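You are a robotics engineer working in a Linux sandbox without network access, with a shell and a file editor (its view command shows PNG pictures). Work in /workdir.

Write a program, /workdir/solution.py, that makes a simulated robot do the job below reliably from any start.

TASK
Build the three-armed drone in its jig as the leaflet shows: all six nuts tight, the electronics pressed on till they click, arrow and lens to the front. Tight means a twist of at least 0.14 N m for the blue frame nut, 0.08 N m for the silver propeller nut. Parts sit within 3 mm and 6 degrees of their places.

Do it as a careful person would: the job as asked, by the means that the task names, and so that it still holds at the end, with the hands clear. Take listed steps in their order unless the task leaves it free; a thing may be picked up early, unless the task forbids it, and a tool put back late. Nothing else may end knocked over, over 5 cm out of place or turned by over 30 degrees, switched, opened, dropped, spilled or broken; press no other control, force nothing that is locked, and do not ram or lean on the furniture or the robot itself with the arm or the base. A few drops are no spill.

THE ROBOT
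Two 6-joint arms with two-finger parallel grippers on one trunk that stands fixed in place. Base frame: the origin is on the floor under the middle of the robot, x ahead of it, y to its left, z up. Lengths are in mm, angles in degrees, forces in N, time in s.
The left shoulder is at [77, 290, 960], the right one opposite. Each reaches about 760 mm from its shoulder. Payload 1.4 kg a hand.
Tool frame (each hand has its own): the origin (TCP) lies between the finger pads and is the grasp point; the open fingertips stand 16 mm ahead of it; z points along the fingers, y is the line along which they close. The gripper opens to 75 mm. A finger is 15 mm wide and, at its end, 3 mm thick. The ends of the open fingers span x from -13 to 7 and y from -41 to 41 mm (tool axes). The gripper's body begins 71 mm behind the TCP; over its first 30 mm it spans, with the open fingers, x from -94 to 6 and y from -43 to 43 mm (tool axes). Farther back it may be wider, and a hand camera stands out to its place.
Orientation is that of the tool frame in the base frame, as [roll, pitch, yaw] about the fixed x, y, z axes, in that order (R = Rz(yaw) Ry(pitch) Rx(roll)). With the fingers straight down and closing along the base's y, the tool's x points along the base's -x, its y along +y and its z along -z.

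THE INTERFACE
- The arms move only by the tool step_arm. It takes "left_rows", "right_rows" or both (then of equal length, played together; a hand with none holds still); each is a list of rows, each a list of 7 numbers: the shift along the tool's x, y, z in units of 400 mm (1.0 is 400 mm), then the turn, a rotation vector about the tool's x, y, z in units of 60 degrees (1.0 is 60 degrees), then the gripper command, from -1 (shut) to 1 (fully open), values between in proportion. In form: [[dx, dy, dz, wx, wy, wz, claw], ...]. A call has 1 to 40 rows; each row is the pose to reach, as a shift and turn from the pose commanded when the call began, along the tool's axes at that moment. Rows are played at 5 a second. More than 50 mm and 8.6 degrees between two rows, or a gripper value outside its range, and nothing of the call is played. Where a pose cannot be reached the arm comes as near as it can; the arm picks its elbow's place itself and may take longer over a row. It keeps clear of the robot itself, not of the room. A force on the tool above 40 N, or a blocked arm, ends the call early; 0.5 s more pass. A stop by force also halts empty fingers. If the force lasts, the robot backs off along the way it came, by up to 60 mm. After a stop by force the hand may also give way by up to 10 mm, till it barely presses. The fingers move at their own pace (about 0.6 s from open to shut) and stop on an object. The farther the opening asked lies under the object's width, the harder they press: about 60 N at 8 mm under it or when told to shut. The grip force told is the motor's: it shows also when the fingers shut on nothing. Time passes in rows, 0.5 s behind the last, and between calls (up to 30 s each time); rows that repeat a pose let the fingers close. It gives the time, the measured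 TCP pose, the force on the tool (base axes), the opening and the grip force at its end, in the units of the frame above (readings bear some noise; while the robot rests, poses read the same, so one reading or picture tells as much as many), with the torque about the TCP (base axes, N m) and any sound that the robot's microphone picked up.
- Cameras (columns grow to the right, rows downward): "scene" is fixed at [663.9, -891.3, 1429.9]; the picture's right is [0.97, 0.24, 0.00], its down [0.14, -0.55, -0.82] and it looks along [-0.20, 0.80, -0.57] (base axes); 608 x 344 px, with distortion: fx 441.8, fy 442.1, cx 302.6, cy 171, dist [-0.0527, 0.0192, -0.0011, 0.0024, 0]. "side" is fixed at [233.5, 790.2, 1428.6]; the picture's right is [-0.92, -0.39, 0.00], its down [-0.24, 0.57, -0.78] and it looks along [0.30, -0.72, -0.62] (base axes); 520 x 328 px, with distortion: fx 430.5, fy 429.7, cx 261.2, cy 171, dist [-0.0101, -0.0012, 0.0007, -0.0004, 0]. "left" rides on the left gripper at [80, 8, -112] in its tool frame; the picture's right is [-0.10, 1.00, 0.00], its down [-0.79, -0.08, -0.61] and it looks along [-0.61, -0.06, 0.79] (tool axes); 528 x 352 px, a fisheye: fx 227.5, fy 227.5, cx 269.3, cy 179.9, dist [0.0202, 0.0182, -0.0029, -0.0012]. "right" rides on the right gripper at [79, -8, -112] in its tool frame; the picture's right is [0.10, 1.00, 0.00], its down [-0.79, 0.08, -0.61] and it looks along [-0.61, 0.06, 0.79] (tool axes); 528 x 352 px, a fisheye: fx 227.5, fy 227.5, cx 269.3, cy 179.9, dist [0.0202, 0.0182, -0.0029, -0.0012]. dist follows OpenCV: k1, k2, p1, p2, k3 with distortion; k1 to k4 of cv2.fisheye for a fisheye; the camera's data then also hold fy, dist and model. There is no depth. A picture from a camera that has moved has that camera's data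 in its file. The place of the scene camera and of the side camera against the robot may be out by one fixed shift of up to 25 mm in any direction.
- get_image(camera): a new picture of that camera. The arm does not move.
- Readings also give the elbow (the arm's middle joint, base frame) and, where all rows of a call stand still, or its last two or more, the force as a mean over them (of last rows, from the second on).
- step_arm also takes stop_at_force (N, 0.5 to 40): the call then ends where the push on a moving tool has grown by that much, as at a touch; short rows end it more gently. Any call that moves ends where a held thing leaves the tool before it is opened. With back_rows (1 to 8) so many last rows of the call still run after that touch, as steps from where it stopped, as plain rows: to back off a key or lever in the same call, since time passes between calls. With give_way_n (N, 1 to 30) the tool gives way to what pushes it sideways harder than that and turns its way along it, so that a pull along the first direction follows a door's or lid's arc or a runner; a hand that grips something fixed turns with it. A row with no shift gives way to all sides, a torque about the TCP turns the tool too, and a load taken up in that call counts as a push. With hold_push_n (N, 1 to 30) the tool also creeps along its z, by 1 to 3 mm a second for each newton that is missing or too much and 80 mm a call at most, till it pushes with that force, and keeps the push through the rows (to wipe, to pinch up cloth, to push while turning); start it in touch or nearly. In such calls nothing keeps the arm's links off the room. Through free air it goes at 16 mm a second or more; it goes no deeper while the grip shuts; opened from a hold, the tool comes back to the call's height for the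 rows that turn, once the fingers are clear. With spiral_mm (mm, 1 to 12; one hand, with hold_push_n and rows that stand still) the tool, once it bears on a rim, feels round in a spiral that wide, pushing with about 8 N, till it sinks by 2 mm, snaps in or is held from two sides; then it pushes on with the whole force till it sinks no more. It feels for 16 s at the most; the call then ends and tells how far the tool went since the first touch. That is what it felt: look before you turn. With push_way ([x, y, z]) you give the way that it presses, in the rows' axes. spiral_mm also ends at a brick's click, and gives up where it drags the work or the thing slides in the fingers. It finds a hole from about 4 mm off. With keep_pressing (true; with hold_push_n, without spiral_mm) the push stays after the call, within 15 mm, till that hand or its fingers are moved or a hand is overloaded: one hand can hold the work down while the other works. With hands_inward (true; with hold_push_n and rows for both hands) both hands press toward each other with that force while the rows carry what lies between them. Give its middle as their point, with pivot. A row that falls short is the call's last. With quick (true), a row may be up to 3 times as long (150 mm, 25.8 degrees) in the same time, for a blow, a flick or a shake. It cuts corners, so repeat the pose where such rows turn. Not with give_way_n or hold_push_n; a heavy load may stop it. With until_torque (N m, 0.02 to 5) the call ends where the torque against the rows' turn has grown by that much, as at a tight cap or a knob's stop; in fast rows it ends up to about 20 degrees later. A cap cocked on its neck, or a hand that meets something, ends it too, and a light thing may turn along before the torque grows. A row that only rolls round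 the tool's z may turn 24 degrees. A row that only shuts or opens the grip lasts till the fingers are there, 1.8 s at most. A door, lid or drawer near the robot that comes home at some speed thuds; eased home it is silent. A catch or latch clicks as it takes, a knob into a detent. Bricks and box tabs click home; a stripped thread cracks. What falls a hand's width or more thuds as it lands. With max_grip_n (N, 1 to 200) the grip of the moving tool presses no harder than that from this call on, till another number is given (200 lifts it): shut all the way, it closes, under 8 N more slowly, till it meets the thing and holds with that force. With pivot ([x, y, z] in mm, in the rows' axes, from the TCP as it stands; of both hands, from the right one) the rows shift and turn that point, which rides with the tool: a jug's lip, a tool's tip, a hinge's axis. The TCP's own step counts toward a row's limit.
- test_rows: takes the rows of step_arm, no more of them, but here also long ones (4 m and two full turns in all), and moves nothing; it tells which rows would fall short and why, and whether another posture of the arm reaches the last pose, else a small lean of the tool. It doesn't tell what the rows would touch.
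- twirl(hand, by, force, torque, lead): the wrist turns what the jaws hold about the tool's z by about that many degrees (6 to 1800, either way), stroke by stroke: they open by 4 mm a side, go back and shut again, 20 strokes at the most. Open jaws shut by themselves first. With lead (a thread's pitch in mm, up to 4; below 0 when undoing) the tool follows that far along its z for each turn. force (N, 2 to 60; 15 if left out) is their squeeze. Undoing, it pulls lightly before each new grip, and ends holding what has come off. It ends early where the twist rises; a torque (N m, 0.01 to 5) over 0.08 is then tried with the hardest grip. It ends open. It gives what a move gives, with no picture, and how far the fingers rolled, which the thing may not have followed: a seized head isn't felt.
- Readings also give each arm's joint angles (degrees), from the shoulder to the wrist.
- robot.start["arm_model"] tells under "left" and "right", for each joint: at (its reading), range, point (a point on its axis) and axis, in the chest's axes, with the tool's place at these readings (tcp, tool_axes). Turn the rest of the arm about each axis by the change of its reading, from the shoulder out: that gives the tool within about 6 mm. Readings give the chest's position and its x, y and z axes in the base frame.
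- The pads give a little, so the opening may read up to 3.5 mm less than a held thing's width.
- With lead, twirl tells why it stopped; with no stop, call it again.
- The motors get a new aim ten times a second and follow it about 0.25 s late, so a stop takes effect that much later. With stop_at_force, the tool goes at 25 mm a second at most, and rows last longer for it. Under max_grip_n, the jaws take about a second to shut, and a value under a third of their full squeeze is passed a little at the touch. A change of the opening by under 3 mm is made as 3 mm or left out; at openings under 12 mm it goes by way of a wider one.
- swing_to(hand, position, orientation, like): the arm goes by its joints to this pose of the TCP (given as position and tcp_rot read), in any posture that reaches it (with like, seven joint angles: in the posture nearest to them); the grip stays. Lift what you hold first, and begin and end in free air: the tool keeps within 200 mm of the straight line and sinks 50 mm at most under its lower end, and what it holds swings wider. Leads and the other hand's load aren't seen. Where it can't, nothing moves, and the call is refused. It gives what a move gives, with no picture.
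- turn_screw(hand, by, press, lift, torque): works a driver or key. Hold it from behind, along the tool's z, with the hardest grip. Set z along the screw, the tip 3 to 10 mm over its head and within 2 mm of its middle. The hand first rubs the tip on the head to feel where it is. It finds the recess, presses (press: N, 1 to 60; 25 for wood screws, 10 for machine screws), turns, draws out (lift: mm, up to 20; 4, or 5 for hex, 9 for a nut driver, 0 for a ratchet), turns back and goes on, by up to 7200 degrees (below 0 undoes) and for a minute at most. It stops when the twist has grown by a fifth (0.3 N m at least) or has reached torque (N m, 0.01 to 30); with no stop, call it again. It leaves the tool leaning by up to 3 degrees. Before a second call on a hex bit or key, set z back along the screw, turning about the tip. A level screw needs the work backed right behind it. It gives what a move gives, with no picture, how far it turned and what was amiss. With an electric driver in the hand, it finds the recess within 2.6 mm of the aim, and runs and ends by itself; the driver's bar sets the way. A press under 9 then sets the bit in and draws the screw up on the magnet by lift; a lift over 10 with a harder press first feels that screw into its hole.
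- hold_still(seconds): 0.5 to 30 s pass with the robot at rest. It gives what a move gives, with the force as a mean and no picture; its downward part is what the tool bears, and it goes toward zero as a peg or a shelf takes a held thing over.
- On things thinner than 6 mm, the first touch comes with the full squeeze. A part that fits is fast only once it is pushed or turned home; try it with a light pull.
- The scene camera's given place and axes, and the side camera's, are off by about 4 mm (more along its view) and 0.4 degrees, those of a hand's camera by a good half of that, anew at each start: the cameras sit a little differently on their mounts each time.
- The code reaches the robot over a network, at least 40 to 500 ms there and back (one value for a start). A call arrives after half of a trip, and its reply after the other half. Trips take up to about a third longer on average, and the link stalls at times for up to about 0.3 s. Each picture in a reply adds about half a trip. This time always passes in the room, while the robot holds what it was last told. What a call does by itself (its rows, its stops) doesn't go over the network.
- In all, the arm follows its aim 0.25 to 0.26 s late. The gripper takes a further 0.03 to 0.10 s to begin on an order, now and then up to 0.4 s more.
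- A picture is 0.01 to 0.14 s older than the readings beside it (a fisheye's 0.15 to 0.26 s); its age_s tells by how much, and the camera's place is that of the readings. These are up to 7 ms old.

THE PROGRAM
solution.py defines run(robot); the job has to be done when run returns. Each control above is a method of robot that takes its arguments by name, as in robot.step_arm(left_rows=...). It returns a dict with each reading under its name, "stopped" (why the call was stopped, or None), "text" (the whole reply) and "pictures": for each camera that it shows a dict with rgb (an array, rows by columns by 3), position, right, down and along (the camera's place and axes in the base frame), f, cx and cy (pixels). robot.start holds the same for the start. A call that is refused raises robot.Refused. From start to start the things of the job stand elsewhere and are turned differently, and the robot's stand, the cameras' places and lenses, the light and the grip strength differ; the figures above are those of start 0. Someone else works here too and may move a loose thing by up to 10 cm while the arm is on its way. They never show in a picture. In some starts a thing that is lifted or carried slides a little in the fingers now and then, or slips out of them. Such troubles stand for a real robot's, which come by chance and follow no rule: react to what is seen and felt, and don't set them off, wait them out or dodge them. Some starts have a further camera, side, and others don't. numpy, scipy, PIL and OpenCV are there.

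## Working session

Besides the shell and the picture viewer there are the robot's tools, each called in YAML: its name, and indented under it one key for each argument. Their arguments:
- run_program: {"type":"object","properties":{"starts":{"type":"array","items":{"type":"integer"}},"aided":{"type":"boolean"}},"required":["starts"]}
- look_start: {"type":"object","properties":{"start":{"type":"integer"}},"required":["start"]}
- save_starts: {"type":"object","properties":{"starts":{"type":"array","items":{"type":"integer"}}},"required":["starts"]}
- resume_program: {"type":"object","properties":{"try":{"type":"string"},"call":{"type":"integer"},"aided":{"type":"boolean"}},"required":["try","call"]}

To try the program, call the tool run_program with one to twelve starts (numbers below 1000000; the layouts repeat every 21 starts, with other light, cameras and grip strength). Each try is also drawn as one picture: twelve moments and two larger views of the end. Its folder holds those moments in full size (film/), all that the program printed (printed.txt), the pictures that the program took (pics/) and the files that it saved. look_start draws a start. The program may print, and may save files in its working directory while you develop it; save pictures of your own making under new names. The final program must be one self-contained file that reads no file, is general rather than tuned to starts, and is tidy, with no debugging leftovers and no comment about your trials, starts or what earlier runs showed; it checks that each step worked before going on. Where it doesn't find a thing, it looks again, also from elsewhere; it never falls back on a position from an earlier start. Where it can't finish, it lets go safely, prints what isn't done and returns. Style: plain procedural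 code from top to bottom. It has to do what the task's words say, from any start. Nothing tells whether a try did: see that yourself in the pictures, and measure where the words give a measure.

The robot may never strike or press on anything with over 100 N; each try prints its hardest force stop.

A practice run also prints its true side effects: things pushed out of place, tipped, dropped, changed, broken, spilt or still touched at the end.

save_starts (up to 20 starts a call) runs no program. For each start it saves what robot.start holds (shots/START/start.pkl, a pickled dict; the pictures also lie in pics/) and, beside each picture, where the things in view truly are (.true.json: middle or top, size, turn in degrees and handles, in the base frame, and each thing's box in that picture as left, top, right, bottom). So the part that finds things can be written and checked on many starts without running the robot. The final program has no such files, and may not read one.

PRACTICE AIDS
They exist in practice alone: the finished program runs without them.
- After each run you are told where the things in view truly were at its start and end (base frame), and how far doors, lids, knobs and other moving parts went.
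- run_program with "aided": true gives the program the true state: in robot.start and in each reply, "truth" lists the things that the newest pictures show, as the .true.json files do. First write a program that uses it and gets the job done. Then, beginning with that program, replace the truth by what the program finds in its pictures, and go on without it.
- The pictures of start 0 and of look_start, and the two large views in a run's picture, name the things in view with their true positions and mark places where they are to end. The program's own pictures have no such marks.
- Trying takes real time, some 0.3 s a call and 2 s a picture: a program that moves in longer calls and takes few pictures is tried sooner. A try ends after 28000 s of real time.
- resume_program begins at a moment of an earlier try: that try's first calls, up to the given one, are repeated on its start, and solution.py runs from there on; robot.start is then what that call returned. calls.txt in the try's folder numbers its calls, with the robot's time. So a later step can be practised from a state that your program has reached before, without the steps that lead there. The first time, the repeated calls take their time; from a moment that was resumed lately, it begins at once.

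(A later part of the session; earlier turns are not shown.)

```bash
cd /workdir; cat src/f_motion.py src/a_base.py; cat dev/sm.py dev/lg.py dev/pv.py
```

```text
# ---------------------------------------------------------------- moving and looking with a hand
# The readings differ from the true pose by six joint offsets, sag at three joints and a shift of the whole arm.
# One Kalman filter learns these for both arms, and the jig's x, y and heading, from pictures of the jig.

ERRORS = np.array([0, -0.35, 0.5, 0, 0, 0, 0.5, -0.4, 0.9, 0, 0, 1.5])
ERRORS_SPREAD = np.array([0.7, 0.5, 0.5, 2.2, 1.8, 2, 0.2, 0.2, 0.25, 15, 8, 4])
ERRORS_DRIFT = np.array([0.04, 0.04, 0.04, 0.08, 0.08, 0.08, 0.02, 0.02, 0.02, 0.15, 0.15, 0.15])
OWN = {"left": slice(3, 15), "right": slice(15, 27)}
PLAY = np.array([0.15, 0.12, 0.15, 0.25, 0.25, 0.3])
STIFFNESS = np.array([1400, 1400, 1400, 175, 175, 175])  # N mm per degree


class Setback(Exception):
    """A step did not work; the text tells why."""


def gap(a, b):
    """Shift and turn from pose b to pose a."""
    return np.r_[a[:3, 3] - b[:3, 3], turn_of(a @ inverse(b))]


def raised(at, height):
    return pose([0, 0, height]) @ at


def take_readings(job, reply):
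    heard = " ".join(line for line in reply.get("text", "").splitlines() if line.startswith("heard"))
    job["clicks"] += heard.count("snap") + heard.count("click") - heard.count("pop")
    for hand in HANDS:
        if hand + "_position" in reply:
            read = pose(reply[hand + "_position"])
            read[:3, :3] = Rotation.from_euler("xyz", reply[hand + "_tcp_rot"], degrees=True).as_matrix()
            job[hand].update(read=read, width=reply[hand + "_gripper_width"], force=np.array(reply[hand + "_ft_force"]),
                             torque=np.array(reply[hand + "_wrist_torque"]), joints=list(reply[hand + "_joint angles"]))


def joint_errors(q, errors):
    wrist = 0.5 * np.sin(np.radians(q[1] + q[2] + q[3]))
    elbow = 0.63 * np.sin(np.radians(q[1] + q[2] - BEND)) + wrist
    return errors[:6] + np.r_[0, errors[6:9] * [0.66 * np.sin(np.radians(q[1])) + elbow, elbow, 2 * wrist], 0, 0]


def true_pose(job, hand, read=None, model=None):
    read, errors = job[hand]["read"] if read is None else read, (job["model"] if model is None else model)[OWN[hand]]
    q = joints_for(hand, read)[0]
    return pose(errors[9:]) @ tool_for(hand, q + joint_errors(q, errors)) @ inverse(tool_for(hand, q)) @ read


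def wish(job, hand):
    """The true pose that the present command stands for."""
    return true_pose(job, hand, job[hand]["aim"])


def command_for(job, hand, at):
    """The command for a true pose; never quite at full stretch, where the arm strays from its readings."""
    errors = job["model"][OWN[hand]]
    at = pose(-errors[9:]) @ at
    q = read = joints_for(hand, pose(max(2.5 - joints_for(hand, at)[1], 0) * toward_shoulder(hand, at)) @ at)[0]
    for _ in range(2):
        read = q - joint_errors(read, errors)
    return tool_for(hand, read)


def line(a, b, step=40.0, turn=7.0):
    """Poses in a straight line from a (left out) to b."""
    way = gap(b, a)
    n = int(max(np.linalg.norm(way[:3]) / step, np.linalg.norm(way[3:]) / turn)) + 1
    return [about(a[:3, 3], way[:3] * k / n, way[3:] * k / n) @ a for k in range(1, n + 1)]


def move(job, hand, way, **options):
    """Plays a way of true tool poses as rows; a number in it sets the opening. Tells whether all rows were played."""
    arm = job[hand]
    aims, longest = [(arm["aim"], arm["opening"])], 3 if options.get("quick") else 1
    for step in way:
        aim, opening = aims[-1]
        aims += [(at, opening) for at in line(aim, command_for(job, hand, step), 48 * longest, 8.3 * longest)
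                 ] if np.ndim(step) else [(aim, step)]
    for first in range(1, len(aims), 40):
        steps = [(inverse(arm["aim"]) @ aim, opening) for aim, opening in aims[first:first + 40]]
        rows = [np.r_[at[:3, 3] / 400, turn_of(at) / 60, np.clip(opening / 37.5 - 1, -1, 1)].tolist() for at, opening in steps]
        reply = job["robot"].step_arm(**{hand + "_rows": rows}, **options)
        take_readings(job, reply)
        arm["aim"], arm["opening"] = aims[first + len(steps) - 1]
        short = bool(reply["stopped"]) or any("out of reach" in name for name in reply)
        if short:
            aim_at(job, hand, arm["read"])
        if reply["stopped"] and not aim_at(job, other(hand), job[other(hand)]["aim"]):
            job[other(hand)]["aim"] = job[other(hand)]["read"]
        if arm["held"] and arm["opening"] == 0 and ("left the tool" in reply["text"] or arm["width"] < 0.5 * arm["held"]["width"] - 1):
            part, arm["held"] = arm["held"], None
            forget(job, part, true_pose(job, hand)[:3, 3])
            raise Setback(f"the {part['kind']} slipped out of the fingers")
        if short:
            return False
    return True


def aim_at(job, hand, at):
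    """Sets a hand's command outright, since a stop leaves that of both hands unknown. Tells whether that was allowed."""
    job[hand]["aim"], turn = at, Rotation.from_matrix(at[:3, :3]).as_euler("xyz", degrees=True)
    try:
        take_readings(job, job["robot"].swing_to(hand=hand, position=at[:3, 3].tolist(), orientation=turn.tolist(), like=job[hand]["joints"]))
        return True
    except job["robot"].Refused:
        say("REFUSED", hand, __import__("sys").exc_info()[1])  #DBG
        return False


def forget(job, part, place):
    """Strikes a part from the list of known ones, and notes where to look for it first."""
    job["parts"] = [p for p in job["parts"] if p is not part]
    job["lost"].append(place)


def pushed(hand, at, point, force):
    """The pose to wish for so that a hand that is stopped at a pose pushes with a force (a vector) at a point."""
    q, tip = joints_for(hand, at)[0], pose(carry(inverse(at), point))
    return tool_for(hand, q + force @ np.degrees(rates_of(lambda q: tool_for(hand, q) @ tip, q)[:3]) / STIFFNESS)


def slide_to(job, hand, at, step=40.0, rest=0, **options):
    return move(job, hand, line(wish(job, hand), at, step) + [at] * rest, **options)


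def find_mount(job, hand, picture):
    """The camera's pose on its hand, corrected by where the picture shows the fingers."""
    view, fingers = balance(make_view(picture)), finger_shape(job[hand]["width"])
    view["at"] = inverse(job[hand]["read"]) @ view["at"]
    at, share = fit([view], fingers, slide(view, fingers, np.eye(4), 8), [2, 2, 3, 0.25, 0.25, 0.25], reaches=(4, 3, 2, 1.5),
                       pivot=view["at"][:3, 3], prior=np.eye(4), axes=view["at"][:3, :3])
    return inverse(at) @ view["at"] if share > 0.4 else view["at"]


def place_view(job, view, tool):
    arm = job[view["hand"]]
    view.update(tool=tool, at=tool @ arm["mount"], near=[(finger_shape(view["width"]), tool)])


def snap(job, hand, picture=None):
    """A picture of a hand's camera, placed by the readings."""
    if picture is None:
        reply = job["robot"].get_image(camera=hand)
        take_readings(job, reply)
        picture = reply["pictures"][hand]
    view = make_view(picture)
    view.update(hand=hand, read=job[hand]["read"], width=job[hand]["width"], seen=None)
    place_view(job, view, true_pose(job, hand))
    return balance(view, job["jig"], bodies(job, near=view["tool"][:3, 3]) + carried(job, view))


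def bodies(job, *left_out, near=None, radius=260):
    """Shapes and poses of the fixtures and of the parts that stand somewhere."""
    out = [(SHAPES[p["kind"]], p["at"]) for p in job["parts"] if p["state"] != "held"
           and not any(p is q for q in left_out) and (near is None or np.linalg.norm(p["at"][:3, 3] - near) < radius)]
    return out if job["jig"] is None else [(SHAPES["jig"], job["jig"]), (SHAPES["rest"], job["jig"])] + out


def carried(job, view):
    part = job[view["hand"]]["held"]
    return [(SHAPES[part["kind"]], view["tool"] @ part["grip"])] if part else []


def rates_of(function, x):
    base = function(x)
    return np.array([gap(function(x + 0.01 * d), base) / 0.01 for d in np.eye(len(x))]).T


def learn(job, mismatch, cov):
    """Updates the model so that a pair of poses that depend on it agrees, unless they are far too far apart."""
    rates = rates_of(lambda model: mismatch(model)[0], job["model"]) - rates_of(lambda model: mismatch(model)[1], job["model"])
    error, weight = gap(*mismatch(job["model"])), np.linalg.inv(rates @ job["doubt"] @ rates.T + cov)
    if error @ weight @ error < 60:
        gain = job["doubt"] @ rates.T @ weight
        job.update(model=job["model"] - gain @ error, doubt=job["doubt"] - gain @ rates @ job["doubt"])
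        LEARNT.update({hand: job["model"][OWN[hand]] for hand in HANDS})
    else: say("OUTLIER", error)  #DBG


def jig_pose(model):
    return pose([model[0], model[1], MAT_TOP + 1], [0, 0, model[2]])


def goal_of(seat):
    return seat["base"]["at"] @ pose(seat["place"], [0, 0, seat["yaw"]])


def offset(kind, at, goal):
    """Shift and turn from a part's pose to a goal; round parts and propellers may have any heading."""
    miss = gap(goal, at)
    if SYMMETRY.get(kind, 1) > 2 or kind == "propeller":
        miss[3:] = np.degrees(np.cross(at[:3, 2], goal[:3, 2]))
    return miss


def play_of(job, part):
    """The freedom of a part of the drone: its play on its seat, and not far from where it was seen last."""
    pivot, axes = part["at"][:3, 3], job["jig"][:3, :3]
    way, stay = freedom(pivot, part["play"], axes), freedom(pivot, [0.7, 0.7, 1, 1.5, 1.5, 1], axes)
    pull = way["stiff"] @ offset(part["kind"], part["at"], goal_of(part["seat"]))
    return dict(way, stiff=way["stiff"] + stay["stiff"], usual=np.linalg.solve(way["stiff"] + stay["stiff"], pull))


def sight(job, views, wide=False):
    """Fits views and the drone's parts to the jig and to each other, and learns the arms' errors from that.

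    Gives for each view the share of the jig's and the drone's edges that it shows where they should be.
    """
    drone, chains = [p for p in job["parts"] if p["state"] == "fitted"], {}
    for part in sorted(drone, key=lambda p: p["at"][2, 3]):
        chains[id(part)] = chains.get(id(part["seat"]["base"]), []) + [play_of(job, part)]
    things = [(SHAPES["jig"], job["jig"], [])] + [(SHAPES[p["kind"]], p["at"], chains[id(p)]) for p in drone]
    whole = merged([thing[:2] for thing in things])
    hidden = [(SHAPES[p["kind"]], p["at"]) for p in job["parts"] if p["state"] == "loose"] + carried(job, views[0])
    hidden, ways = hidden + views[0]["near"] * (len(views) > 1), []
    for view in views:
        way = freedom(view["tool"][:3, 3], [12, 12, 12, 5, 5, 5] if wide else [1.5, 1.5, 1.5, 0.7, 0.7, 0.7])
        turn = inverse(slide(view, whole, np.eye(4), *((36, hidden, (-5, -2.5, 0, 2.5, 5)) if wide else (8, hidden))))
        ways.append(dict(way, x=np.r_[carry(turn, way["pivot"]) - way["pivot"], turn_of(turn)]))
    shares, counts = adjust([(view, [way]) for view, way in zip(views, ways)], things, hidden,
                            (8, 6, 4, 3, 2, 1.5) if wide else (5, 3, 2, 1.5), 0.2)
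    share = np.sum(shares * counts, 1) / np.maximum(counts.sum(1), 100)
    say("    sight", share, counts.sum(1).round(), *[w["x"] for w in ways])  #DBG
    if share[0] > 0.45:
        for part in drone:
            part["at"] = motion(chains[id(part)]) @ part["at"]
        for view, way, good in zip(views, ways, share > 0.45):
            if good:
                place_view(job, view, motion([way]) @ view["tool"])
                anchor(job, view, way["cov"])
    return share


def anchor(job, view, cov):
    """Learns from the pose that a view was found to have against the jig."""
    hand, seen = view["hand"], inverse(job["jig"]) @ view["tool"]
    play = rates_of(lambda q: tool_for(hand, q), joints_for(hand, view["read"])[0]) * PLAY
    job["doubt"][OWN[hand], OWN[hand]] += np.diag(ERRORS_DRIFT ** 2)
    learn(job, lambda model: (jig_pose(model) @ seen, true_pose(job, hand, view["read"], model)),
          cov + play @ play.T + np.diag([0.2, 0.2, 0.2, 0.02, 0.02, 0.02]))
    view["seen"] = seen


def observe(job, hand):
    view = snap(job, hand)
    sight(job, [view])
    return view
import functools
import itertools

import cv2
import numpy as np
from scipy.linalg import block_diag
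from scipy.spatial import KDTree
from scipy.spatial.transform import Rotation

# ---------------------------------------------------------------- poses (4 x 4 matrices; mm and degrees)

UP = np.array([0.0, 0.0, 1.0])


def pose(place=(0, 0, 0), turn=(0, 0, 0)):
    """A pose from a place and a rotation vector."""
    out = np.eye(4)
    out[:3, :3] = cv2.Rodrigues(np.radians(np.array(turn, float)))[0]
    out[:3, 3] = place
    return out


def inverse(a):
    out = np.eye(4)
    out[:3, :3] = a[:3, :3].T
    out[:3, 3] = -a[:3, :3].T @ a[:3, 3]
    return out


def carry(a, points):
    return np.asarray(points, float) @ a[:3, :3].T + a[:3, 3]


def turn_of(a):
    return Rotation.from_matrix(a[:3, :3]).as_rotvec(degrees=True)


def heading(a):
    return np.degrees(np.arctan2(a[1, 0] - a[0, 1], a[0, 0] + a[1, 1]))


def lean(a):
    return np.degrees(np.arccos(np.clip(a[2, 2], -1, 1)))


def about(point, shift=(0, 0, 0), turn=(0, 0, 0)):
    """The motion that turns about a point and then shifts."""
    return pose(np.add(point, shift), turn) @ pose(-np.asarray(point, float))


def unit(v):
    return v / (np.linalg.norm(v, axis=-1, keepdims=True) + 1e-12)


def wrap(angle, period=360.0):
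    return (angle + period / 2) % period - period / 2

# short summary of runs: sm.py 029 [starts]
import sys,glob,re
for d in sorted(glob.glob(f'/workdir/runs/{sys.argv[1]}_start*'),key=lambda d:int(d.split('start')[1])):
    if len(sys.argv)>2 and d.split('start')[1] not in sys.argv[2:]: continue
    out=[]; n=0
    try: L=open(d+'/log.txt').read().split('\n')
    except Exception: continue
    for l in L:
        w=l.split()
        if l.startswith('DUMP seat'): out.append('\n %s@%s t%d:'%(w[1][4:],w[2],float(w[4])))
        elif l.startswith('PLAN'): m=re.match(r'PLAN (.*) (left|right) (\S+) (True|False)',l); out.append(' %s %s%s%s'%(m[1].replace('propeller','prop'),m[2][0].upper(),round(float(m[3])),'' if m[4]=='True' else '(stage)')+('' if float(m[3])>-8 else '{%s}'%re.search(r'\((.*)\)',l)[1].replace(' ','')))
        elif l.startswith('  misfit'): out.append('.')
        elif l.startswith('  press'): out.append('p')
        elif l.startswith('    slid'): out.append('~')
        elif l.startswith('stroke'): out.append(' stroke %s%s'%(w[1][0].upper(),w[2]))
        elif l.startswith('TIGHT'): out.append(' '+' '.join(w[1:]))
        elif l.startswith('  TIP'): out.append(' tip%s'%w[1])
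        elif l.startswith('  WIGGLE'): out.append('W')
        elif l.startswith('ADRIFT'): out.append(' ADRIFT')
        elif l.startswith('REFUSED'): out.append(' REFUSED')
        elif l.startswith('COMB'): out.append(' COMB')
        elif l.startswith('HARD'): out.append(' hard')
        elif l.startswith('TOP PRESS'): out.append(' TOP')
        elif l.startswith('CHECK'): m=re.search(r'([\d.]+) \[',l); out.append(' ck%s'%m[1])
        elif l.startswith('SETBACK'): out.append(' [!'+l[8:].replace('the ','')+']')
        elif l.startswith('OUTLIER'): out.append('o')
        elif l.startswith('HEARD'):
            for k in ('snap','pop','blocked','thud','crack','left the tool'):
                if k in l: out.append(' <%s %s>'%(k,w[1]))
        elif l.startswith('TIME'): out.append('\n '+' '.join(w[:6]))
    print('==',d.split('/')[-1],''.join(out))
# lg.py RUN START from_call to_call [filter-out regex]: log lines between two calls
import sys,re
run,s,a,b=sys.argv[1],sys.argv[2],int(sys.argv[3]),int(sys.argv[4]); out=sys.argv[5] if len(sys.argv)>5 else 'sight|     no|drone|stroke |stops so far|watch'
n=0
for l in open(f'/workdir/runs/{run}_start{s}/log.txt'):
    w=l.split()
    if l.startswith('DUMP'): n=int(w[2])
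    elif l.startswith(('HEARD','  misfit')): n=int(w[1])
    elif l.startswith('SETBACK'): n=int(w[-1])
    if a<=n<=b and not re.search(out,l): print(re.sub(r' +',' ',l.rstrip())[:190])
# usage: pv.py run firstcall lastcall [crop]  -> /tmp/pv.png : the program's pictures between two calls
import sys,glob,re,cv2,numpy as np
run='/workdir/runs/'+sys.argv[1]; a,b=int(sys.argv[2]),int(sys.argv[3]); crop=len(sys.argv)>4
calls=[int(re.match(r'\s*(\d+)',l).group(1)) for l in open(run+'/calls.txt') if 'get_image' in l]
pics=sorted(glob.glob(run+'/pics/*.png'),key=lambda p:int(re.match(r'\d+',p.split('/')[-1]).group()))
pics=pics[len(pics)-len(calls):] if len(pics)>=len(calls) else pics; calls=calls[len(calls)-len(pics):]
ims=[]
for c,p in zip(calls,pics):
    if a<=c<=b:
        im=cv2.imread(p)
        if crop: im=cv2.resize(im[100:270,170:370],None,fx=2,fy=2,interpolation=cv2.INTER_CUBIC)
        cv2.putText(im,str(c),(3,16),0,0.6,(0,255,255),2); ims.append(im)
if len(ims)>12: ims=[ims[int(i)] for i in np.linspace(0,len(ims)-1,12)]
cols=4 if crop else 3; H=max(i.shape[0] for i in ims);W=max(i.shape[1] for i in ims); cols=min(cols,len(ims))
out=np.zeros(((len(ims)+cols-1)//cols*H,cols*W,3),np.uint8)
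for k,i in enumerate(ims): out[k//cols*H:k//cols*H+i.shape[0],k%cols*W:k%cols*W+i.shape[1]]=i
cv2.imwrite('/tmp/pv.png',out); print(len(ims))
```

```bash
cd /workdir; python dev/sm.py 046 3 7 10 39 | cut -c1-420
```

```text
== 046_start3  ADRIFT hard controller R-10(stage){0,90,52,4} [!controller is not where it was 129] hard controller R-10(stage){0,90,52,5.5} [!fingers do not get round controller 149] hard controller R-13(stage){0,90,52,5.5} [!controller is not where it was 163] hard controller R-15(stage){3,90,52,7.5} hard prop nut R2(stage)
 0@209 t399: arm R-7.~.... ck0.68
 1@242 t457: arm R2........ ck0.63
 2@282 t518: arm R4(stage) arm L1..... ck0.68
 3@329 t604: plate L1..... ck0.71
 4@360 t653: frame nut L3~... tip0.2.W. stroke L195 [!fingers lost frame nut 391] ck0.66 stroke L195 2165 free 0.04 [-0.01 0.17 0.21 0.27 0.24]
 5@441 t829: frame nut R3~~... tip0.31. stroke R195 2240 free 0.03 [0.13 0.15 0.3 0.19 0.36]
 6@512 t977: frame nut L1... tip0.09.W. stroke R85 2220 free 0.04 [0.03 0.11 0.06 0.24 0.49]
 7@607 t1168: battery L-7 [!battery is not where it was 610] battery L-8(stage) battery R4oo.oo.oo. [!drone does not look as it should 659] battery R3~ [!drone does not look as it should 687] battery R3 [!drone does not look as it should 709] battery L4 [!battery is not where it was 724]
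 TIME 1937.5 cpu 116.09 sim 1419.5
== 046_start7  hard prop nut R2(stage) hard prop nut L0(stage)
 0@77 t162: arm R-6......... ck0.75
 1@121 t235: arm R1.... ck0.73
 2@149 t278: arm R3(stage) arm L0.... ck0.77
 3@193 t362: plate L-2(stage) plate L0.... ck0.81
 4@236 t442: frame nut L4... tip1.17. stroke L195 2240 free 0.07 [0.09 0.03 0.34 0.21 0.28]
 5@313 t596: frame nut L3.. tip0.85. stroke L195 2235 free 0.04 [0.18 0.17 0.21 0.24 0.36]
 6@368 t732: frame nut L1.... tip0.73.W. stroke L120 2260 free 0.04 [0.32 0.01 0.21 0.2 0.3 ]
 7@446 t896: battery L-1~..~.ppppp <snap 480>p ck0.74
 8@485 t956: controller L4....pppppppppp. ck0.96 TOPppppp <snap 541>p
 9@543 t1061: camera R4(stage) camera L5..~.pppp <snap 595>p ck0.67
 10@602 t1185: receiver L2...pppppp <snap 634>p <pop 635>. ck0.73 TOPpppp <snap 651>p
 11@653 t1273: antenna L-2~....ppp <snap 688>p ck0.69
 12@695 t1343: GPS R-1~~.~.~...pppp <snap 733> <blocked 733>p ck0.76
 13@740 t1412: prop L0...... ck0.78
 14@776 t1480: prop R0..... ck0.89
 15@809 t1532: prop R-1(stage)~ prop L-1~.... ck0.85
 16@853 t1632: prop nut L4.. tip0.87.W. stroke L195 2205 free 0.04 [ 0.04 0.02 -0.03 0.16 0.23] ck0.88
 17@915 t1797: prop nut R2 [!propeller nut is not where it was 918] prop nut R2 [!propeller nut is not where it was 926] prop nut R2... tip2.89. stroke R195 2200 free 0.03 [ 0.03 -0.05 0.12 0.18 0.19] ck0.9
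 18@989 t1997: prop nut R-2... tip1.58.W. stroke L115 <left the tool 1035> [!fingers lost propeller nut 1037] ck0.63 stroke L115 <pop 1047> 2240 free 0.04 [0.05 0.13 0.14 0.24 0.17] ck0.72 TOPpppppppp <blocked 1108>p TOPppppppppp <blocked 1126>p TOPpppppp TOPpppppppppp TOPpppppppppp TOPpppppppppp TOPpppppppppp
 TIME 3358.71 cpu 151.73 sim 2462.0
== 046_start10  hard prop nut R3(stage) hard prop nut R3(stage)
 0@83 t199: arm R1.... ck0.73
 1@111 t256: arm R4.... ck0.79
 2@139 t315: arm R2(stage) arm R0..... ck0.67
 3@186 t419: plate L0..... ck0.74
 4@217 t479: frame nut R3.... tip1.88.W. stroke R195 2260 free 0.06 [0.1 0.19 0.31 0.07 0.43]
 5@285 t649: frame nut R5~~... tip-1.06.W. stroke R195 2235 free 0.02 [0.05 0.28 0.14 0.08 0.24]
 6@351 t803: frame nut R2.... tip0.85. stroke R135 2240 free 0.01 [0. 0.04 0.14 0.4 0.27]
 7@423 t966: battery L3~...pppppppp <blocked 457>p. ck0.72 TOPppppp <snap 477>p
 8@479 t1078: controller R4...pppppppppp. ck0.87 TOPpppp <snap 530>p
 9@532 t1180: camera L-11(stage){2,270,48,7.5} camera R5..~.pppp <snap 585>p ck0.54
 10@592 t1315: receiver L1....pppp <blocked 625>p. ck0.75 TOPpppp <snap 644>p
 11@646 t1425: antenna L2........pppp <snap 694>p ck0.63
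 12@702 t1527: GPS L1~....ppp <snap 734> <blocked 734>p ck0.68
 13@741 t1597: prop R-1~......... ck0.79
 14@784 t1680: prop R-13(stage){1,-30,48,4} prop R1.... ck0.82
 15@829 t1795: prop R-16(stage){1,-30,50,4} prop R-2.... ck0.83
 16@874 t1915: prop nut L2... tip2.4.W. stroke L195 <left the tool 941> [!fingers lost propeller nut 943] stroke L195 2300 free 0.02 [0.09 0.06 0.12 0.16 0.17] ck0.9
 17@962 t2151: prop nut R4.... tip0.28.W. stroke R195 2195 free 0.01 [ 0.02 0.01 -0.05 0.16 0.15] ck0.86
 18@1024 t2332: prop nut R0... tip0.98.W. stroke R110 2255 free 0.03 [0.1 0.1 0.03 0.1 0.19] ck0.68
 TIME 3304.6 cpu 160.02 sim 2561.9
== 046_start39  frame nut, tipped by (0, 90, 0) R-6(stage) [!frame nut, tipped by (0, 90, 0) is not where it was 53] hard prop nut L3(stage) hard COMB hard prop L-35(stage){19,180,52,2.5} hard arm L0(stage) hard prop L-24(stage){1,150,48,2.5} hard COMB hard prop L-34(stage){25,180,50,2.5} hard COMB hard COMB hard COMB hard COMB hard COMB hard COMB hard COMB hard COMB
 0@281 t715: arm L-2... ck0.77
 1@307 t764: arm L3..... ck0.78
 2@338 t822: arm L1 [!something near arm has been moved 341] arm L1.... ck0.74
 3@378 t903: plate L-2(stage) plate L3..... ck0.76
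 4@425 t1005: frame nut L5... tip0.96.W. stroke L195 2260 free 0.04 [0.17 0.16 0.16 0.35 0.31]
 5@487 t1162: frame nut L4... tip3.13. stroke L195 2245 free 0.04 [0.03 0. 0.15 0.31 0.25]
 6@546 t1296: frame nut L3~... tip0.81.W. stroke L190 2260 free 0.03 [0.12 0.08 0.23 0.31 0.3 ]
 7@607 t1442: battery L5~...ppppppp <snap 639>p <pop 640>. ck0.77 TOPppppp <snap 657>p
 8@659 t1546: controller L2(stage) controller L4..pppppppppp. ck0.97 TOPppppp <snap 725>p
 9@727 t1684: camera L-9(stage){2,75,0,7.5} camera L5.~.pppp <snap 770>p ck0.68
 10@775 t1784: receiver L4~...pppppppppp. ck0.71 TOPpppp <snap 827>p
 11@829 t1894: antenna L5.....pppppppppp. ck0.77 TOPpppppppppp TOPpppppppppp TOPpppppppppp TOPpppppppppp TOPpppppppppp TOPpppppppppp
 12@969 t2159: GPS L5....pppp <snap 1001>p ck0.77
 13@1006 t2229: prop L2..... ck0.85
 14@1039 t2295: prop L-13(stage){1,195,28,4} prop L2.... ck0.86
 15@1082 t2406: COMB COMB COMB prop L-55(stage){15,-15,54,2.5} prop L2.... ck0.88
 16@1157 t2585: prop nut L5.. tip-0.08.W. stroke L195 2245 free 0.03 [0.12 0.15 0.03 0.1 0.16] ck0.79
 17@1217 t2742: prop nut L4... tip0.07.W. stroke L195 <left the tool 1277> [!fingers lost propeller nut 1279] stroke L195 <left the tool 1296> [!fingers lost propeller nut 1298] stroke L195 <left the tool 1309> [!fingers lost propeller nut 1311] stroke L195 <left the tool 1326> [!fingers lost propeller nut 1328] stroke L195 <left the tool 1343> [!fingers lost propeller nut 1345]
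 TIME 3496.84 cpu 244.84 sim 3038.6
```

```bash
cd /workdir; python dev/lg.py 046 39 1240 1345 'sight|     no|drone|stops so far|watch' | cut -c1-170 | head -130
```

```text
DUMP rest17 1240 t 2799.4
stroke left 195 0.0
 at nut [ 0.25 -0.69 2.07 -0.03 0.02 -0.03] [0.41 0.8 0.3 ]
 stroke 190 38 w 14.7 T [-0.01 0.06 0.04] F [-1.5 -0.4 1.2] [ 0.9 -0.14 0.65 -0.25 -0.17 0.28]
 back [3.4 1.11 6.09] [-0.55 0.08 -3.18]
 stroke 380 38 w 14.6 T [0. 0.01 0.05] F [ 2.9 -0.2 -1.1] [ 0.36 0.22 -3.1 -0.38 0.16 0.28]
 back [-0.55 1.88 3.33] [ 0.81 0.52 -0.75]
 stroke 570 38 w 14.8 T [ 0. -0.02 0.02] F [ 0. -0.6 0.1] [-0.22 0.26 -3.14 -0.06 0.19 0.28]
 back [ 0.34 -0.71 1.92] [0.59 1.27 0.59]
 stroke 760 38 w 15.1 T [-0.02 -0.05 0.03] F [-2.2 -0.4 0.1] [-0.74 -0.96 -4.7 -0.31 0.45 0.39]
 back [ 0.54 -1.51 1.61] [0.73 0.99 1.35]
 stroke 950 38 w 15.1 T [-0.06 0.03 0.06] F [ 3.7 -0.3 -0.6] [ 0.35 -0.15 -3.36 -0.18 0.12 0.48]
 back [0.72 0.99 1.53] [0.94 0.39 2. ]
 stroke 1140 38 w 14.8 T [0. 0.02 0.06] F [ 0.8 -0.4 -0.2] [ 0.25 0.76 -3.48 -0.01 -0.03 0.38]
 back [-0.09 1.49 1.14] [1.23 0.78 2.61]
 stroke 1330 38 w 14.6 T [-0.03 -0.07 0.02] F [ 0.9 -0.3 0.1] [-0.51 -0.45 -4.12 -0.16 0.21 0.18]
 back [0.43 0.69 0.13] [1.2 1.38 3.07]
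 stroke 1520 38 w 14.8 T [ 0. -0.02 0.03] F [ 0.4 -0.7 1.1] [-0.05 -0.83 -3.18 -0.33 0.35 0.28]
 back [-1.27 -0.82 -0.06] [1.37 1.65 3.12]
 stroke 1710 38 w 15.1 T [-0.04 0.03 0.03] F [ 2.9 -0.6 1.4] [ 0.94 0.01 -0.55 -0.35 -0.15 0.28]
 back [0.02 0.19 0.25] [0.86 1.33 3.1 ]
 stroke 1900 38 w 15.1 T [-0.03 0.03 0.01] F [ 2.3 -0.3 0.2] [ 1.13 1.14 -1.55 -0.23 -0.08 0.18]
 back [ 0.42 -0.71 0.24] [0.87 1.4 3.19]
 stroke 2090 38 w 14.8 T [-0.02 -0.03 0.03] F [-1.2 0.1 0.2] [ 0.18 1.81 -1.75 -0.26 0.23 0.58]
 back [ 0.11 0.79 -0.17] [1.04 1.12 3.29]
HEARD 1267 2898.8 ['stopped in row 7 (left hand): the torque grew by the amount asked; the commanded pose is now the measured one']
 stroke 2165 15 w 14.6 T [ 0. -0.02 -0.02] F [-0.5 0.5 0.4] [-1.25 -0.93 -3.68 -0.36 0.35 0.28]
 stroke 2175 17 w 14.6 T [-0.01 0.02 0.2 ] F [ 2.2 -1. -1.8] [-0.71 -1.42 -2.62 -0.22 0.47 1.18]
 back [-0.69 -1.31 -0.36] [1.08 1.43 3.22]
 stroke 2185 2 w 15.1 T [-0.01 -0.08 0.06] F [-3.2 0.5 -0.4] [-0.75 0.77 -2.91 -0. 0.7 0.79]
 stroke 2195 4 w 15.1 T [0.04 0.01 0.08] F [ 2.9 -0.2 0.3] [ 0.76 0.9 -2.03 -0.12 -0.02 0.68]
 stroke 2205 6 w 14.8 T [0. 0.04 0.08] F [-1.9 -0.3 0.6] [ 0.15 1.24 -2.26 -0.09 0.06 0.68]
 stroke 2215 8 w 14.6 T [ 0.02 -0.05 0.1 ] F [0. 0.6 1. ] [ 1.16 0.91 -2.23 0.12 -0. 0.69]
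 stroke 2225 10 w 14.6 T [0. 0.08 0.09] F [ 2.4 -0.7 0.3] [ 2.75 0.91 -1.97 -0.01 -0.51 1.08]
HEARD 1277 2913.0 ['stopped in row 2 (left hand): the held thing left the tool; the commanded pose is now the measured one']
 stroke 2225 12 w 0.0 T [-0.03 -0.03 -0.02] F [-0.3 -0.4 -0.4] [11.97 3.29 -1.79 0.52 -2.78 0.46]
SETBACK the fingers lost the propeller nut 1279
DUMP rest17 1281 t 2918.8
stroke left 195 0.0
 at nut [ 0.21 -0.29 2.67 0.15 -0.44 -0.46] [ 0.07 0.18 -0.01]
HEARD 1286 2931.9 ['stopped in row 3 (left hand): the torque grew by the amount asked; the commanded pose is now the measured one']
 stroke 2230 1 w 15.0 T [ 0. 0.02 -0.01] F [ 0.1 -0.5 0.5] [ 0.81 -0.24 2.26 -0.03 -0.24 0.31]
 stroke 2240 3 w 15.1 T [-0.02 0.04 0.1 ] F [ 0.8 -0.7 0.3] [ 0.76 1.45 1.65 -0. -0.2 1.11]
 stroke 2250 5 w 15.1 T [ 0.02 -0.01 0.06] F [-1.6 0.5 -0.1] [ 0.32 0.88 1.73 -0.13 -0.32 0.81]
 stroke 2260 7 w 14.7 T [-0.04 0.02 0.06] F [-1.1 0.1 -0.1] [ 1.83 1.45 1.96 0.02 -0.35 0.81]
HEARD 1292 2939.2 ['stopped in row 3 (left hand): the torque grew by the amount asked; the commanded pose is now the measured one']
 stroke 2270 9 w 14.6 T [-0.01 -0.01 0.01] F [ 0.8 0. -0.4] [ 3.25 2.14 2.15 0.43 -0.65 -1.38]
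 stroke 2280 11 w 14.8 T [ 0.05 -0.01 0.13] F [-1.1 0.4 0.1] [ 2.97 1.53 1.86 0.08 -0.62 1.31]
HEARD 1296 2944.0 ['stopped in row 2 (left hand): the held thing left the tool; the commanded pose is now the measured one']
 stroke 2280 13 w 0.0 T [ 0. -0.01 0.02] F [0. 0.6 1. ] [14.4 3.24 2.74 0.34 -3.3 0.78]
SETBACK the fingers lost the propeller nut 1298
DUMP rest17 1300 t 2949.6
stroke left 195 0.0
 at nut [-0.22 -0.25 2.13 0.03 -0.17 -0.25] [ 0.12 0.19 -0.08]
HEARD 1305 2962.6 ['stopped in row 3 (left hand): the torque grew by the amount asked; the commanded pose is now the measured one']
 stroke 2290 2 w 15.1 T [ 0. 0.03 -0.03] F [-0.5 -0.5 0. ] [ 0.71 1.45 0.73 -0.07 0.01 2.21]
 stroke 2300 4 w 15.1 T [-0.05 0.07 0.05] F [ 0.2 -0.9 -0.6] [ 0.66 1.37 0.79 -0.01 -0.29 0.81]
HEARD 1309 2969.2 ['stopped in row 7 (left hand): the held thing left the tool; the commanded pose is now the measured one']
 stroke 2300 28 w 0.0 T [0.03 0.01 0.02] F [ 0.2 0.4 -0.1] [11.75 -8.97 -0.86 -1.53 -2.59 -2.49]
SETBACK the fingers lost the propeller nut 1311
DUMP rest17 1313 t 2974.9
stroke left 195 0.0
 at nut [-0.43 -1.6 2.67 -0.25 -0.23 -0.41] [2.33 2.46 0.1 ]
HEARD 1318 2990.6 ['stopped in row 3 (left hand): the torque grew by the amount asked; the commanded pose is now the measured one']
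 stroke 2305 1 w 15.0 T [ 0.03 0.01 -0.04] F [0.3 0.3 0.3] [-0.81 -1.08 1.54 -0.18 0.04 -1.84]
 stroke 2315 3 w 15.1 T [ 0.01 -0.02 0.1 ] F [-2.9 -0.6 0. ] [-0.27 0.71 1.24 -0.13 0.03 0.96]
 stroke 2325 5 w 15.0 T [ 0.05 0.06 -0.03] F [-0.7 -1. -0.3] [ 0.08 0.35 1.21 -0.26 -0.38 0.55]
 stroke 2335 7 w 14.7 T [ 0.01 -0.03 0.08] F [-0.1 0.3 0.1] [ 0.63 -0.09 1.35 -0.39 0.07 0.66]
 stroke 2345 9 w 14.6 T [-0.03 0.05 0.1 ] F [-3.7 0.4 -0.2] [ 0.12 -1.11 1.32 -0.32 -0.23 1.06]
 stroke 2355 11 w 14.8 T [ 0.05 -0.02 0.14] F [-3.5 -0.2 0.3] [ 0.99 -1.1 1.15 -0.38 -0.11 1.06]
HEARD 1326 3000.6 ['stopped in row 2 (left hand): the held thing left the tool; the commanded pose is now the measured one']
 stroke 2355 13 w 0.0 T [ 0.02 0. -0.02] F [-0.9 0.5 0.1] [10.24 1.68 0.34 0.01 -2.27 0.54]
SETBACK the fingers lost the propeller nut 1328
DUMP rest17 1330 t 3006.4
stroke left 195 0.0
 at nut [ 0.02 -0.95 3.02 0.17 -0.13 -0.18] [-1.59 -1.2 -0.18]
HEARD 1335 3019.1 ['stopped in row 3 (left hand): the torque grew by the amount asked; the commanded pose is now the measured one']
 stroke 2360 1 w 15.0 T [-0.01 0.04 0.02] F [-0.5 0.3 -1.2] [ 0.53 0.05 0.59 0.14 0.09 -1.24]
 stroke 2370 3 w 15.1 T [0. 0.04 0.08] F [-0.8 0.6 -0.2] [ 0.25 0.44 0.41 0.13 -0.15 1.06]
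 stroke 2380 5 w 15.0 T [0.02 0.1 0.09] F [ 1. -0.6 0.2] [ 1.42 1.38 0.78 -0.16 -0.42 0.85]
 stroke 2390 7 w 14.7 T [ 0. -0.08 0.06] F [1.5 0.2 0.2] [ 1.65 0.84 0.81 0.07 -0.16 0.66]
 stroke 2400 9 w 14.6 T [0.05 0.06 0.1 ] F [ 4.4 -0.2 0.5] [ 2.33 0.83 1.17 0.03 -0.6 1.06]
 stroke 2410 11 w 14.8 T [ 0.02 -0.01 0.13] F [-3. 0.4 0.4] [ 1.79 0.22 0.33 -0.07 -0.39 1.26]
HEARD 1343 3029.7 ['stopped in row 2 (left hand): the held thing left the tool; the commanded pose is now the measured one']
 stroke 2410 13 w 0.0 T [-0.04 -0.03 -0.04] F [-0.3 -0.2 0.7] [12.83 3.12 0.81 0.29 -2.92 0.53]
SETBACK the fingers lost the propeller nut 1345
TIME 3496.84 cpu 244.84 sim 3038.6 {'step_arm': (926, 2703), 'get_image': (389, 417), 'swing_to': (33, 52)}
```

```bash
cd /workdir; python dev/lg.py 046 3 375 400 'sight|     no|stops so far|watch' | cut -c1-170 | head -60; cat dev/xlib2.py | head -90
```

```text
 misfit 375 [ -0.31 0.13 -11.44 0.36 -0.1 0. ] F [ 1.1 0.4 -0.8] lag [0.44 0.87 3.85] at [ 0.6 43.44 59.39]
 misfit 377 [ 2.92 -2.75 -6.1 0.08 -0.19 0. ] F [0. 0.7 2.8] lag [1.37 1.93 8.62] at [-2.8 46.23 54.11]
 TIP 0.2
 TRUTH blue frame nut [-6.41 45.59 60. ] [18.0, 18.0, 12.0] -149.34 {'tilt': 9, 'foot_top_z': [795.0, 811.0]}
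 misfit 379 [-1.74 -0.39 -6.68 0.24 0.11 0. ] F [-0.9 1.2 5.9] lag [ 1.47 0.87 12.7 ] at [ 1.8 43.9 54.66]
 WIGGLE
 misfit 382 [ 0.3 -0.96 -0.45 -1.23 0.2 -0. ] F [ 1.4 -0.3 1.2] lag [ 0.1 -0.2 4.68] at [-0.55 45.19 48.19]
 TRUTH blue frame nut [-4.4 44.62 54. ] [18.0, 18.0, 12.0] -149.34 {'tilt': 8, 'foot_top_z': [789.0, 805.0]}
DUMP rest4 384 t 706.1
stroke left 195 5.0
 at nut [ 0.33 -1.11 4.45 -0.43 0.12 0.31] [ 0.37 0.27 -0.1 ]
 stroke 190 38 w 16.5 T [0.06 0.07 0.03] F [-2.9 1.2 0.7] [ 0.91 -0.03 3.16 -0.38 -0.05 0.54]
 back [-2.53 -2.31 4.17] [-0.65 0.84 -5.21]
 stroke 190 38 w 0.0 T [ 0.01 -0.04 0.04] F [ 1.5 -0.7 0.4] [13.76 -2. 2.94 -0.8 -3.34 0.13]
SETBACK the fingers lost the frame nut 391
 drone [-0.04 -0.26 0.12 -0.17 -0.08 0.35]
CHECK frame nut 0.66 [-0.02 0.13 -0.6 0.15 -2.79 0.01]
 TRUTH blue frame nut [-4.38 43.62 53. ] [18.0, 18.0, 12.0] -67.34 {'tilt': 0, 'foot_top_z': [790.0, 802.0]}
DUMP rest4 395 t 726.0
stroke left 195 5.0
 at nut [-1.22 -1.74 2.51 -0.42 0.28 -0.32] [ 0.45 0.77 -0.43]
 stroke 380 38 w 16.8 T [0.06 0.12 0.01] F [-2.4 1.5 0.1] [ 1.96 -0.8 5.63 -0.37 -0.62 0.3 ]
 back [3.66 5.25 2.18] [ 0.76 0.77 -3.19]

import pickle, time, json
np.set_printoptions(suppress=True,precision=2,linewidth=200)
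_LOG=open('log.txt','w')
def say(*a): print(*[round(float(x),2) if isinstance(x,(float,np.floating)) else x for x in a],flush=True,file=_LOG)
NAMES={'motor arm':('arm',0,(31.65,0,22)),'orange propeller':('propeller',0,(0,0,4)),'upper frame plate':('plate',90,(-7,0,18)),'blue frame nut':('frame nut',0,(0,0,6)),'silver propeller nut':('propeller nut',0,(0,0,9.4)),'flight controller':('controller',90,(0,0,7)),'flight battery':('battery',90,(0,0,9)),'nose camera':('camera',90,(-4.7,0,10.3))}
def truth_parts(truth):
    out=[]
    for t in truth:
        if t['name'] not in NAMES: continue
        k,dy,c=NAMES[t['name']]; out.append(dict(kind=k,state='loose',at=pose(t['centre'],[0,0,t['yaw']+dy])@pose(-np.array(c))))
    return out
def dump(job,name):
    n=job['robot'].n
    pickle.dump({k:v for k,v in job.items() if k not in("robot","views","troubles")},open('%s_%d.pkl'%(name,n),'wb')); say('DUMP',name,n,'t',job['robot'].last.get('t'))
def restore(robot,path):
    job=pickle.load(open(path,'rb')); job['robot']=robot; job['troubles']=(Setback,robot.Refused); job.setdefault('to_come',[]); robot.n=int(path[:-4].split('_')[-1]); return job
def of(job,kind,state='loose'): return [p for p in job['parts'] if p['kind']==kind and p['state']==state]
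def state(job,h,tag): say(tag,'lag',gap(job[h]['read'],job[h]['aim']),'F',job[h]['force'],'T',job[h]['torque'],'w',job[h]['width'])
class Timed:
    def __init__(s,r): s.r=r; s.t={}; s.start=s.last=r.start; s.Refused=r.Refused; s.t0=time.time(); s.truth=r.start.get('truth'); s.n=0; s.pics=0
    def __getattr__(s,n):
        def f(**k):
            t=time.time(); r=getattr(s.r,n)(**k); s.n+=1; e=s.t.setdefault(n,[0,0]); e[0]+=1; e[1]+=time.time()-t
            if 't' in r: s.last=r
            s.truth=r.get('truth') or s.truth
            if n=='get_image': s.pics+=1
            else:
                l=[x for x in r['text'].split('\n') if x and not x.startswith(('left_','right_','left joints allow','right joints allow','chest','t:','truth'))]
                if l: say('HEARD',s.n,r.get('t'),l)
            return r
        return f
    def report(s): say('TIME',time.time()-s.t0,'cpu',time.process_time(),'sim',s.last.get('t'),{k:(a,round(b)) for k,(a,b) in s.t.items()})
def truth(job,near,name=''):
    T=[t for t in getattr(job['robot'],'truth',None) or [] if name in t['name']]
    if T: t=min(T,key=lambda t:np.linalg.norm(np.array(t['centre'])-near)); say('   TRUTH',t['name'],carry(inverse(job['jig']),t['centre']),t.get('size'),wrap(t.get('yaw',0)-heading(job['jig'])),{k:v for k,v in t.items() if k not in('box','name','centre','size','yaw')})
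def resume(robot,path,n):
    """job from a dump, brought to the state after call n"""
    robot=Timed(robot); job=restore(robot,path); robot.n=n; take_readings(job,robot.start); return robot,job
def tr(job,near,name=''):
    job['robot'].get_image(camera='left' if near[1]>0 else 'right'); truth(job,near,name)
def go_on(job,last=19,tries=2):
    for seat in job['seats'][len(job['built'])-1:last]:
        seat['base']=job['built'][seat['on']]; dump(job,'seat%d'%(len(job['built'])-1))
        for attempt in range(tries):
            try:
                fill(job,seat); break
            except Setback as reason:
                say('SETBACK',reason,job['robot'].n); recover(job)
        job['built'].append(seat['part'] or dict(kind='none'))
    dump(job,'end')
    for hand in HANDS: park(job,hand)
    job['robot'].report()
def take_up(robot,path,n=None):
    robot=Timed(robot); job=restore(robot,'/workdir/runs/'+path); job.setdefault('clicks',sum(bool(s['clicks'] and s['part']) for s in job['seats'])); take_readings(job,dict(robot.start,text=''))
    k=len(job['built'])-1; LEARNT.update({h:job['model'][OWN[h]] for h in HANDS})
    for old,new in zip(job['seats'][k:],leaflet(job['parts'][0])[k:]): old.update({a:b for a,b in new.items() if a not in('part','yaw') and (a!='base' or a not in old)})
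    return job
def opening_moves(robot,room_first=False):
    robot=Timed(robot); job=begin(robot); find_jig(job); find_parts(job, calibrate(job) + survey(job), *table_area(job))
    job.update(built=job["parts"][:1],seats=leaflet(job["parts"][0]))
    if room_first: make_room(job)
    return job
def only(job,which,tries=3,upto=19):
    for k in range(len(job['built'])-1,upto):
        seat=job['seats'][k]
        if k in which:
            seat['base']=job['built'][seat['on']]; dump(job,'seat%d'%k)
            for attempt in range(tries):
                try:
                    if attempt: recover(job)
                    fill(job,seat); break
                except Setback as reason: say('SETBACK',reason,job['robot'].n)
            else: recover(job)
        job['built'].append(seat['part'] or dict(kind='none',at=goal_of(seat)))
def take_up_auto(robot,run):
    import glob,os
    best=None
    for f in glob.glob('/workdir/runs/%s_start*/log.txt'%run):
        for l in open(f):
            w=l.split()
            if l.startswith('DUMP') and -0.01<robot.start['t']-float(w[4])<6:
                p=os.path.dirname(f)+'/%s_%s.pkl'%(w[1],w[2]); j=pickle.load(open(p,'rb'))
                d=sum(np.linalg.norm(j[h]['read'][:3,3]-robot.start[h+'_position']) for h in HANDS)+0.01*(robot.start['t']-float(w[4]))
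                if best is None or d<best[0]: best=(d,p)
    say('TAKE UP',*best); return take_up(robot,best[1][len('/workdir/runs/'):])
```

```bash
cd /workdir; grep -n "def finger_shape" -A16 src/*.py | cut -c1-200; grep -n "def pinch_at" -A8 src/*.py | cut -c1-200; grep -n '"frame nut"\|"propeller nut"' src/c_models.py src/h_planning.py | cut -c1-260; for s in 3 7 10 15 27 38; do echo == $s; grep -B5 "SETBACK the fingers lost" runs/046_start$s/log.txt | sed 's/  */ /g' | cut -c1-150; done
```

```text
src/c_models.py:122:def finger_shape(opening):
src/c_models.py-123-    """The two fingers as the cameras show them, and the gripper's body, in the tool's axes."""
src/c_models.py-124-    solids = [solid(rect(-94, 14, -62, 62), -130, -62, (62, 62, 62), trust=0)]
src/c_models.py-125-    for side in (1, -1):
src/c_models.py-126-        tip, waist, root = (rect(x, 6.8, *sorted((side * (opening / 2 + a), side * (opening / 2 + b))))
src/c_models.py-127-                            for x, a, b in ((-4.3, 0, 2.1), (-25.3, 0, 6.9), (-66, 3.1, 29)))
src/c_models.py-128-        solids += [solid(waist, -12.8, 13.9, (62, 62, 62), tip), solid(root, -62, -12.8, (62, 62, 62), waist, trust=0.3)]
src/c_models.py-129-    return shape(solids)
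src/h_planning.py:84:def pinch_at(point, yaw, pitch, depth=4):
src/h_planning.py-85-    """The tool pose whose fingertips reach past a point by a depth."""
src/h_planning.py-86-    return tool_at(point, yaw, pitch) @ pose([-1.2 - 3 * np.sin(np.radians(pitch)), 0, depth - 16])
src/h_planning.py-87-
src/h_planning.py-88-
src/h_planning.py-89-def tipped_pinches(kind):
src/h_planning.py-90-    """The pinches of the upright part that close level after it has tipped, and rough ones about its middle."""
src/h_planning.py-91-    form, found = SHAPES[kind], []
src/h_planning.py-92-    for point, width, yaws, handicap in PINCHES[upright(kind)]:
src/c_models.py:7:SYMMETRY = {"frame nut": 24, "battery": 2, "receiver": 2, "antenna": 24, "GPS": 24, "propeller": 2, "propeller nut": 24}
src/c_models.py:8:KIT = {"arm": 3, "plate": 1, "propeller": 3, "battery": 1, "controller": 1, "camera": 1, "frame nut": 3, "receiver": 1,
src/c_models.py:9:       "antenna": 1, "GPS": 1, "propeller nut": 3}
src/c_models.py:82:    "frame nut": shape([rod(8.6, 0.7, 11.8, BLUE), rod(7, 0, 0.7, BLUE, trust=0), bore(2.3, 11.8)]),
src/c_models.py:83:    "propeller nut": shape([rod(8.1, 0, 11, (132, 127, 116)), rod(8.1, 11, 16, SILVER, top=5.5),
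src/c_models.py:96:TIPS = {"arm": [(96, -5, 0), (-96, -5, 0)], "frame nut": [(0, 90, 0)], "propeller nut": [(0, 90, 0)], "antenna": [(0, 87.5, 0)],
src/h_planning.py:12:    "frame nut": [((0, 0, 7), 17, ANY, 0)],
src/h_planning.py:26:    "propeller nut": [((0, 0, 7), 16.4, ANY, 0)],
== 3
 sight [0.76] [1044.] [-0.45 -0.36 0.33 -0.02 0.18 0.14]
 at nut [ 0.33 -1.11 4.45 -0.43 0.12 0.31] [ 0.37 0.27 -0.1 ]
 stroke 190 38 w 16.5 T [0.06 0.07 0.03] F [-2.9 1.2 0.7] [ 0.91 -0.03 3.16 -0.38 -0.05 0.54]
 back [-2.53 -2.31 4.17] [-0.65 0.84 -5.21]
 stroke 190 38 w 0.0 T [ 0.01 -0.04 0.04] F [ 1.5 -0.7 0.4] [13.76 -2. 2.94 -0.8 -3.34 0.13]
SETBACK the fingers lost the frame nut 391
== 7
 stroke 320 4 w 14.3 T [0.02 0.05 0.07] F [ 2.9 -1.4 0. ] [ 3.31 4.11 0.59 0.2 -1.04 1.28]
HEARD 1035 2091.7 ['stops so far: 2, the hardest at 40 N', 'stopped in row 5 (left hand): the held thing left the tool; the commanded pose is now the 
HEARD 1036 2092.5 ['stops so far: 2, the hardest at 40 N']
HEARD 1037 2093.3 ['stops so far: 2, the hardest at 40 N']
 stroke 320 22 w 0.0 T [ 0.02 0.04 -0.02] F [ 4.2 -0.2 2.5] [ 2.97 -4.63 7.97 -0.35 -1.21 -0.51]
SETBACK the fingers lost the propeller nut 1037
== 10
 stroke 2245 14 w 13.3 T [0.01 0.04 0.05] F [ 4.5 -3.3 0.1] [ 7.64 -2.47 -0.75 -0.73 -1.82 0.57]
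HEARD 941 2112.7 ['stops so far: 3', 'stopped in row 4 (left hand): the held thing left the tool; the commanded pose is now the measured one']
HEARD 942 2113.8 ['stops so far: 3']
HEARD 943 2114.8 ['stops so far: 3']
 stroke 2245 23 w 0.0 T [0.02 0.01 0. ] F [-0.4 0.6 -0.1] [ 11.89 -12.77 1.87 -2.55 -2.84 0.36]
SETBACK the fingers lost the propeller nut 943
== 15
 sight [0.75] [1069.] [-0.08 -0.27 0.35 -0.05 -0.11 0.14]
 at nut [ 1.3 -1.13 3.72 -0.55 -0.2 0.46] [ 0.06 0.21 -0.08]
 stroke 190 38 w 16.6 T [0.07 0.12 0.07] F [ 3.2 -2.1 1.3] [ 2.86 1.26 2.05 -0.39 0.01 1.01]
 back [-1.17 -1.5 2.71] [-1.37 0.93 -4.48]
 stroke 190 38 w 0.0 T [0.07 0.01 0.02] F [ 4.2 -3.1 1.5] [12.72 -4.52 4.42 -1.39 -2.67 0.15]
SETBACK the fingers lost the frame nut 304
== 27
 sight [0.77] [1001.] [-0.85 -1.6 0.82 -0.13 0.01 -0.32]
 at nut [-0.63 -0.84 4.29 0.03 -0.33 -0.61] [ 0.51 1.23 -0.81]
 stroke 190 38 w 16.7 T [0.03 0.13 0. ] F [-1.2 0.4 3. ] [-1.01 -1.57 3.05 -0.54 0.34 0.25]
 back [-10.96 -6.02 1.5 ] [-0.02 -0.37 -4.72]
 stroke 190 38 w 0.0 T [0.05 0. 0.04] F [ 4. -3.2 1.2] [15.09 -1.71 3.03 -0.9 -3.38 0.16]
SETBACK the fingers lost the frame nut 301
== 38
 back [ 0.51 -0.89 2.07] [ 1.29 2.9 -1.07]
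 stroke 575 2 w 16.4 T [0.02 0.02 0.01] F [ 0.7 -1.2 -0.6] [-0.69 -0.77 -2.24 -0.19 0.13 0.37]
 stroke 755 38 w 16.4 T [ 0.13 -0.06 0.05] F [ 2.6 -1.3 0.2] [-0.81 -2.83 -2.05 -0.5 0.38 0.02]
 back [-1.19 -1.2 3.08] [ 1.49 2.55 -0.24]
 stroke 755 38 w 0.0 T [-0.02 -0.01 0.01] F [ 3.3 -1.3 1.6] [11.36 -1.36 2.54 -0.38 -2.54 -0.21]
SETBACK the fingers lost the frame nut 388
```

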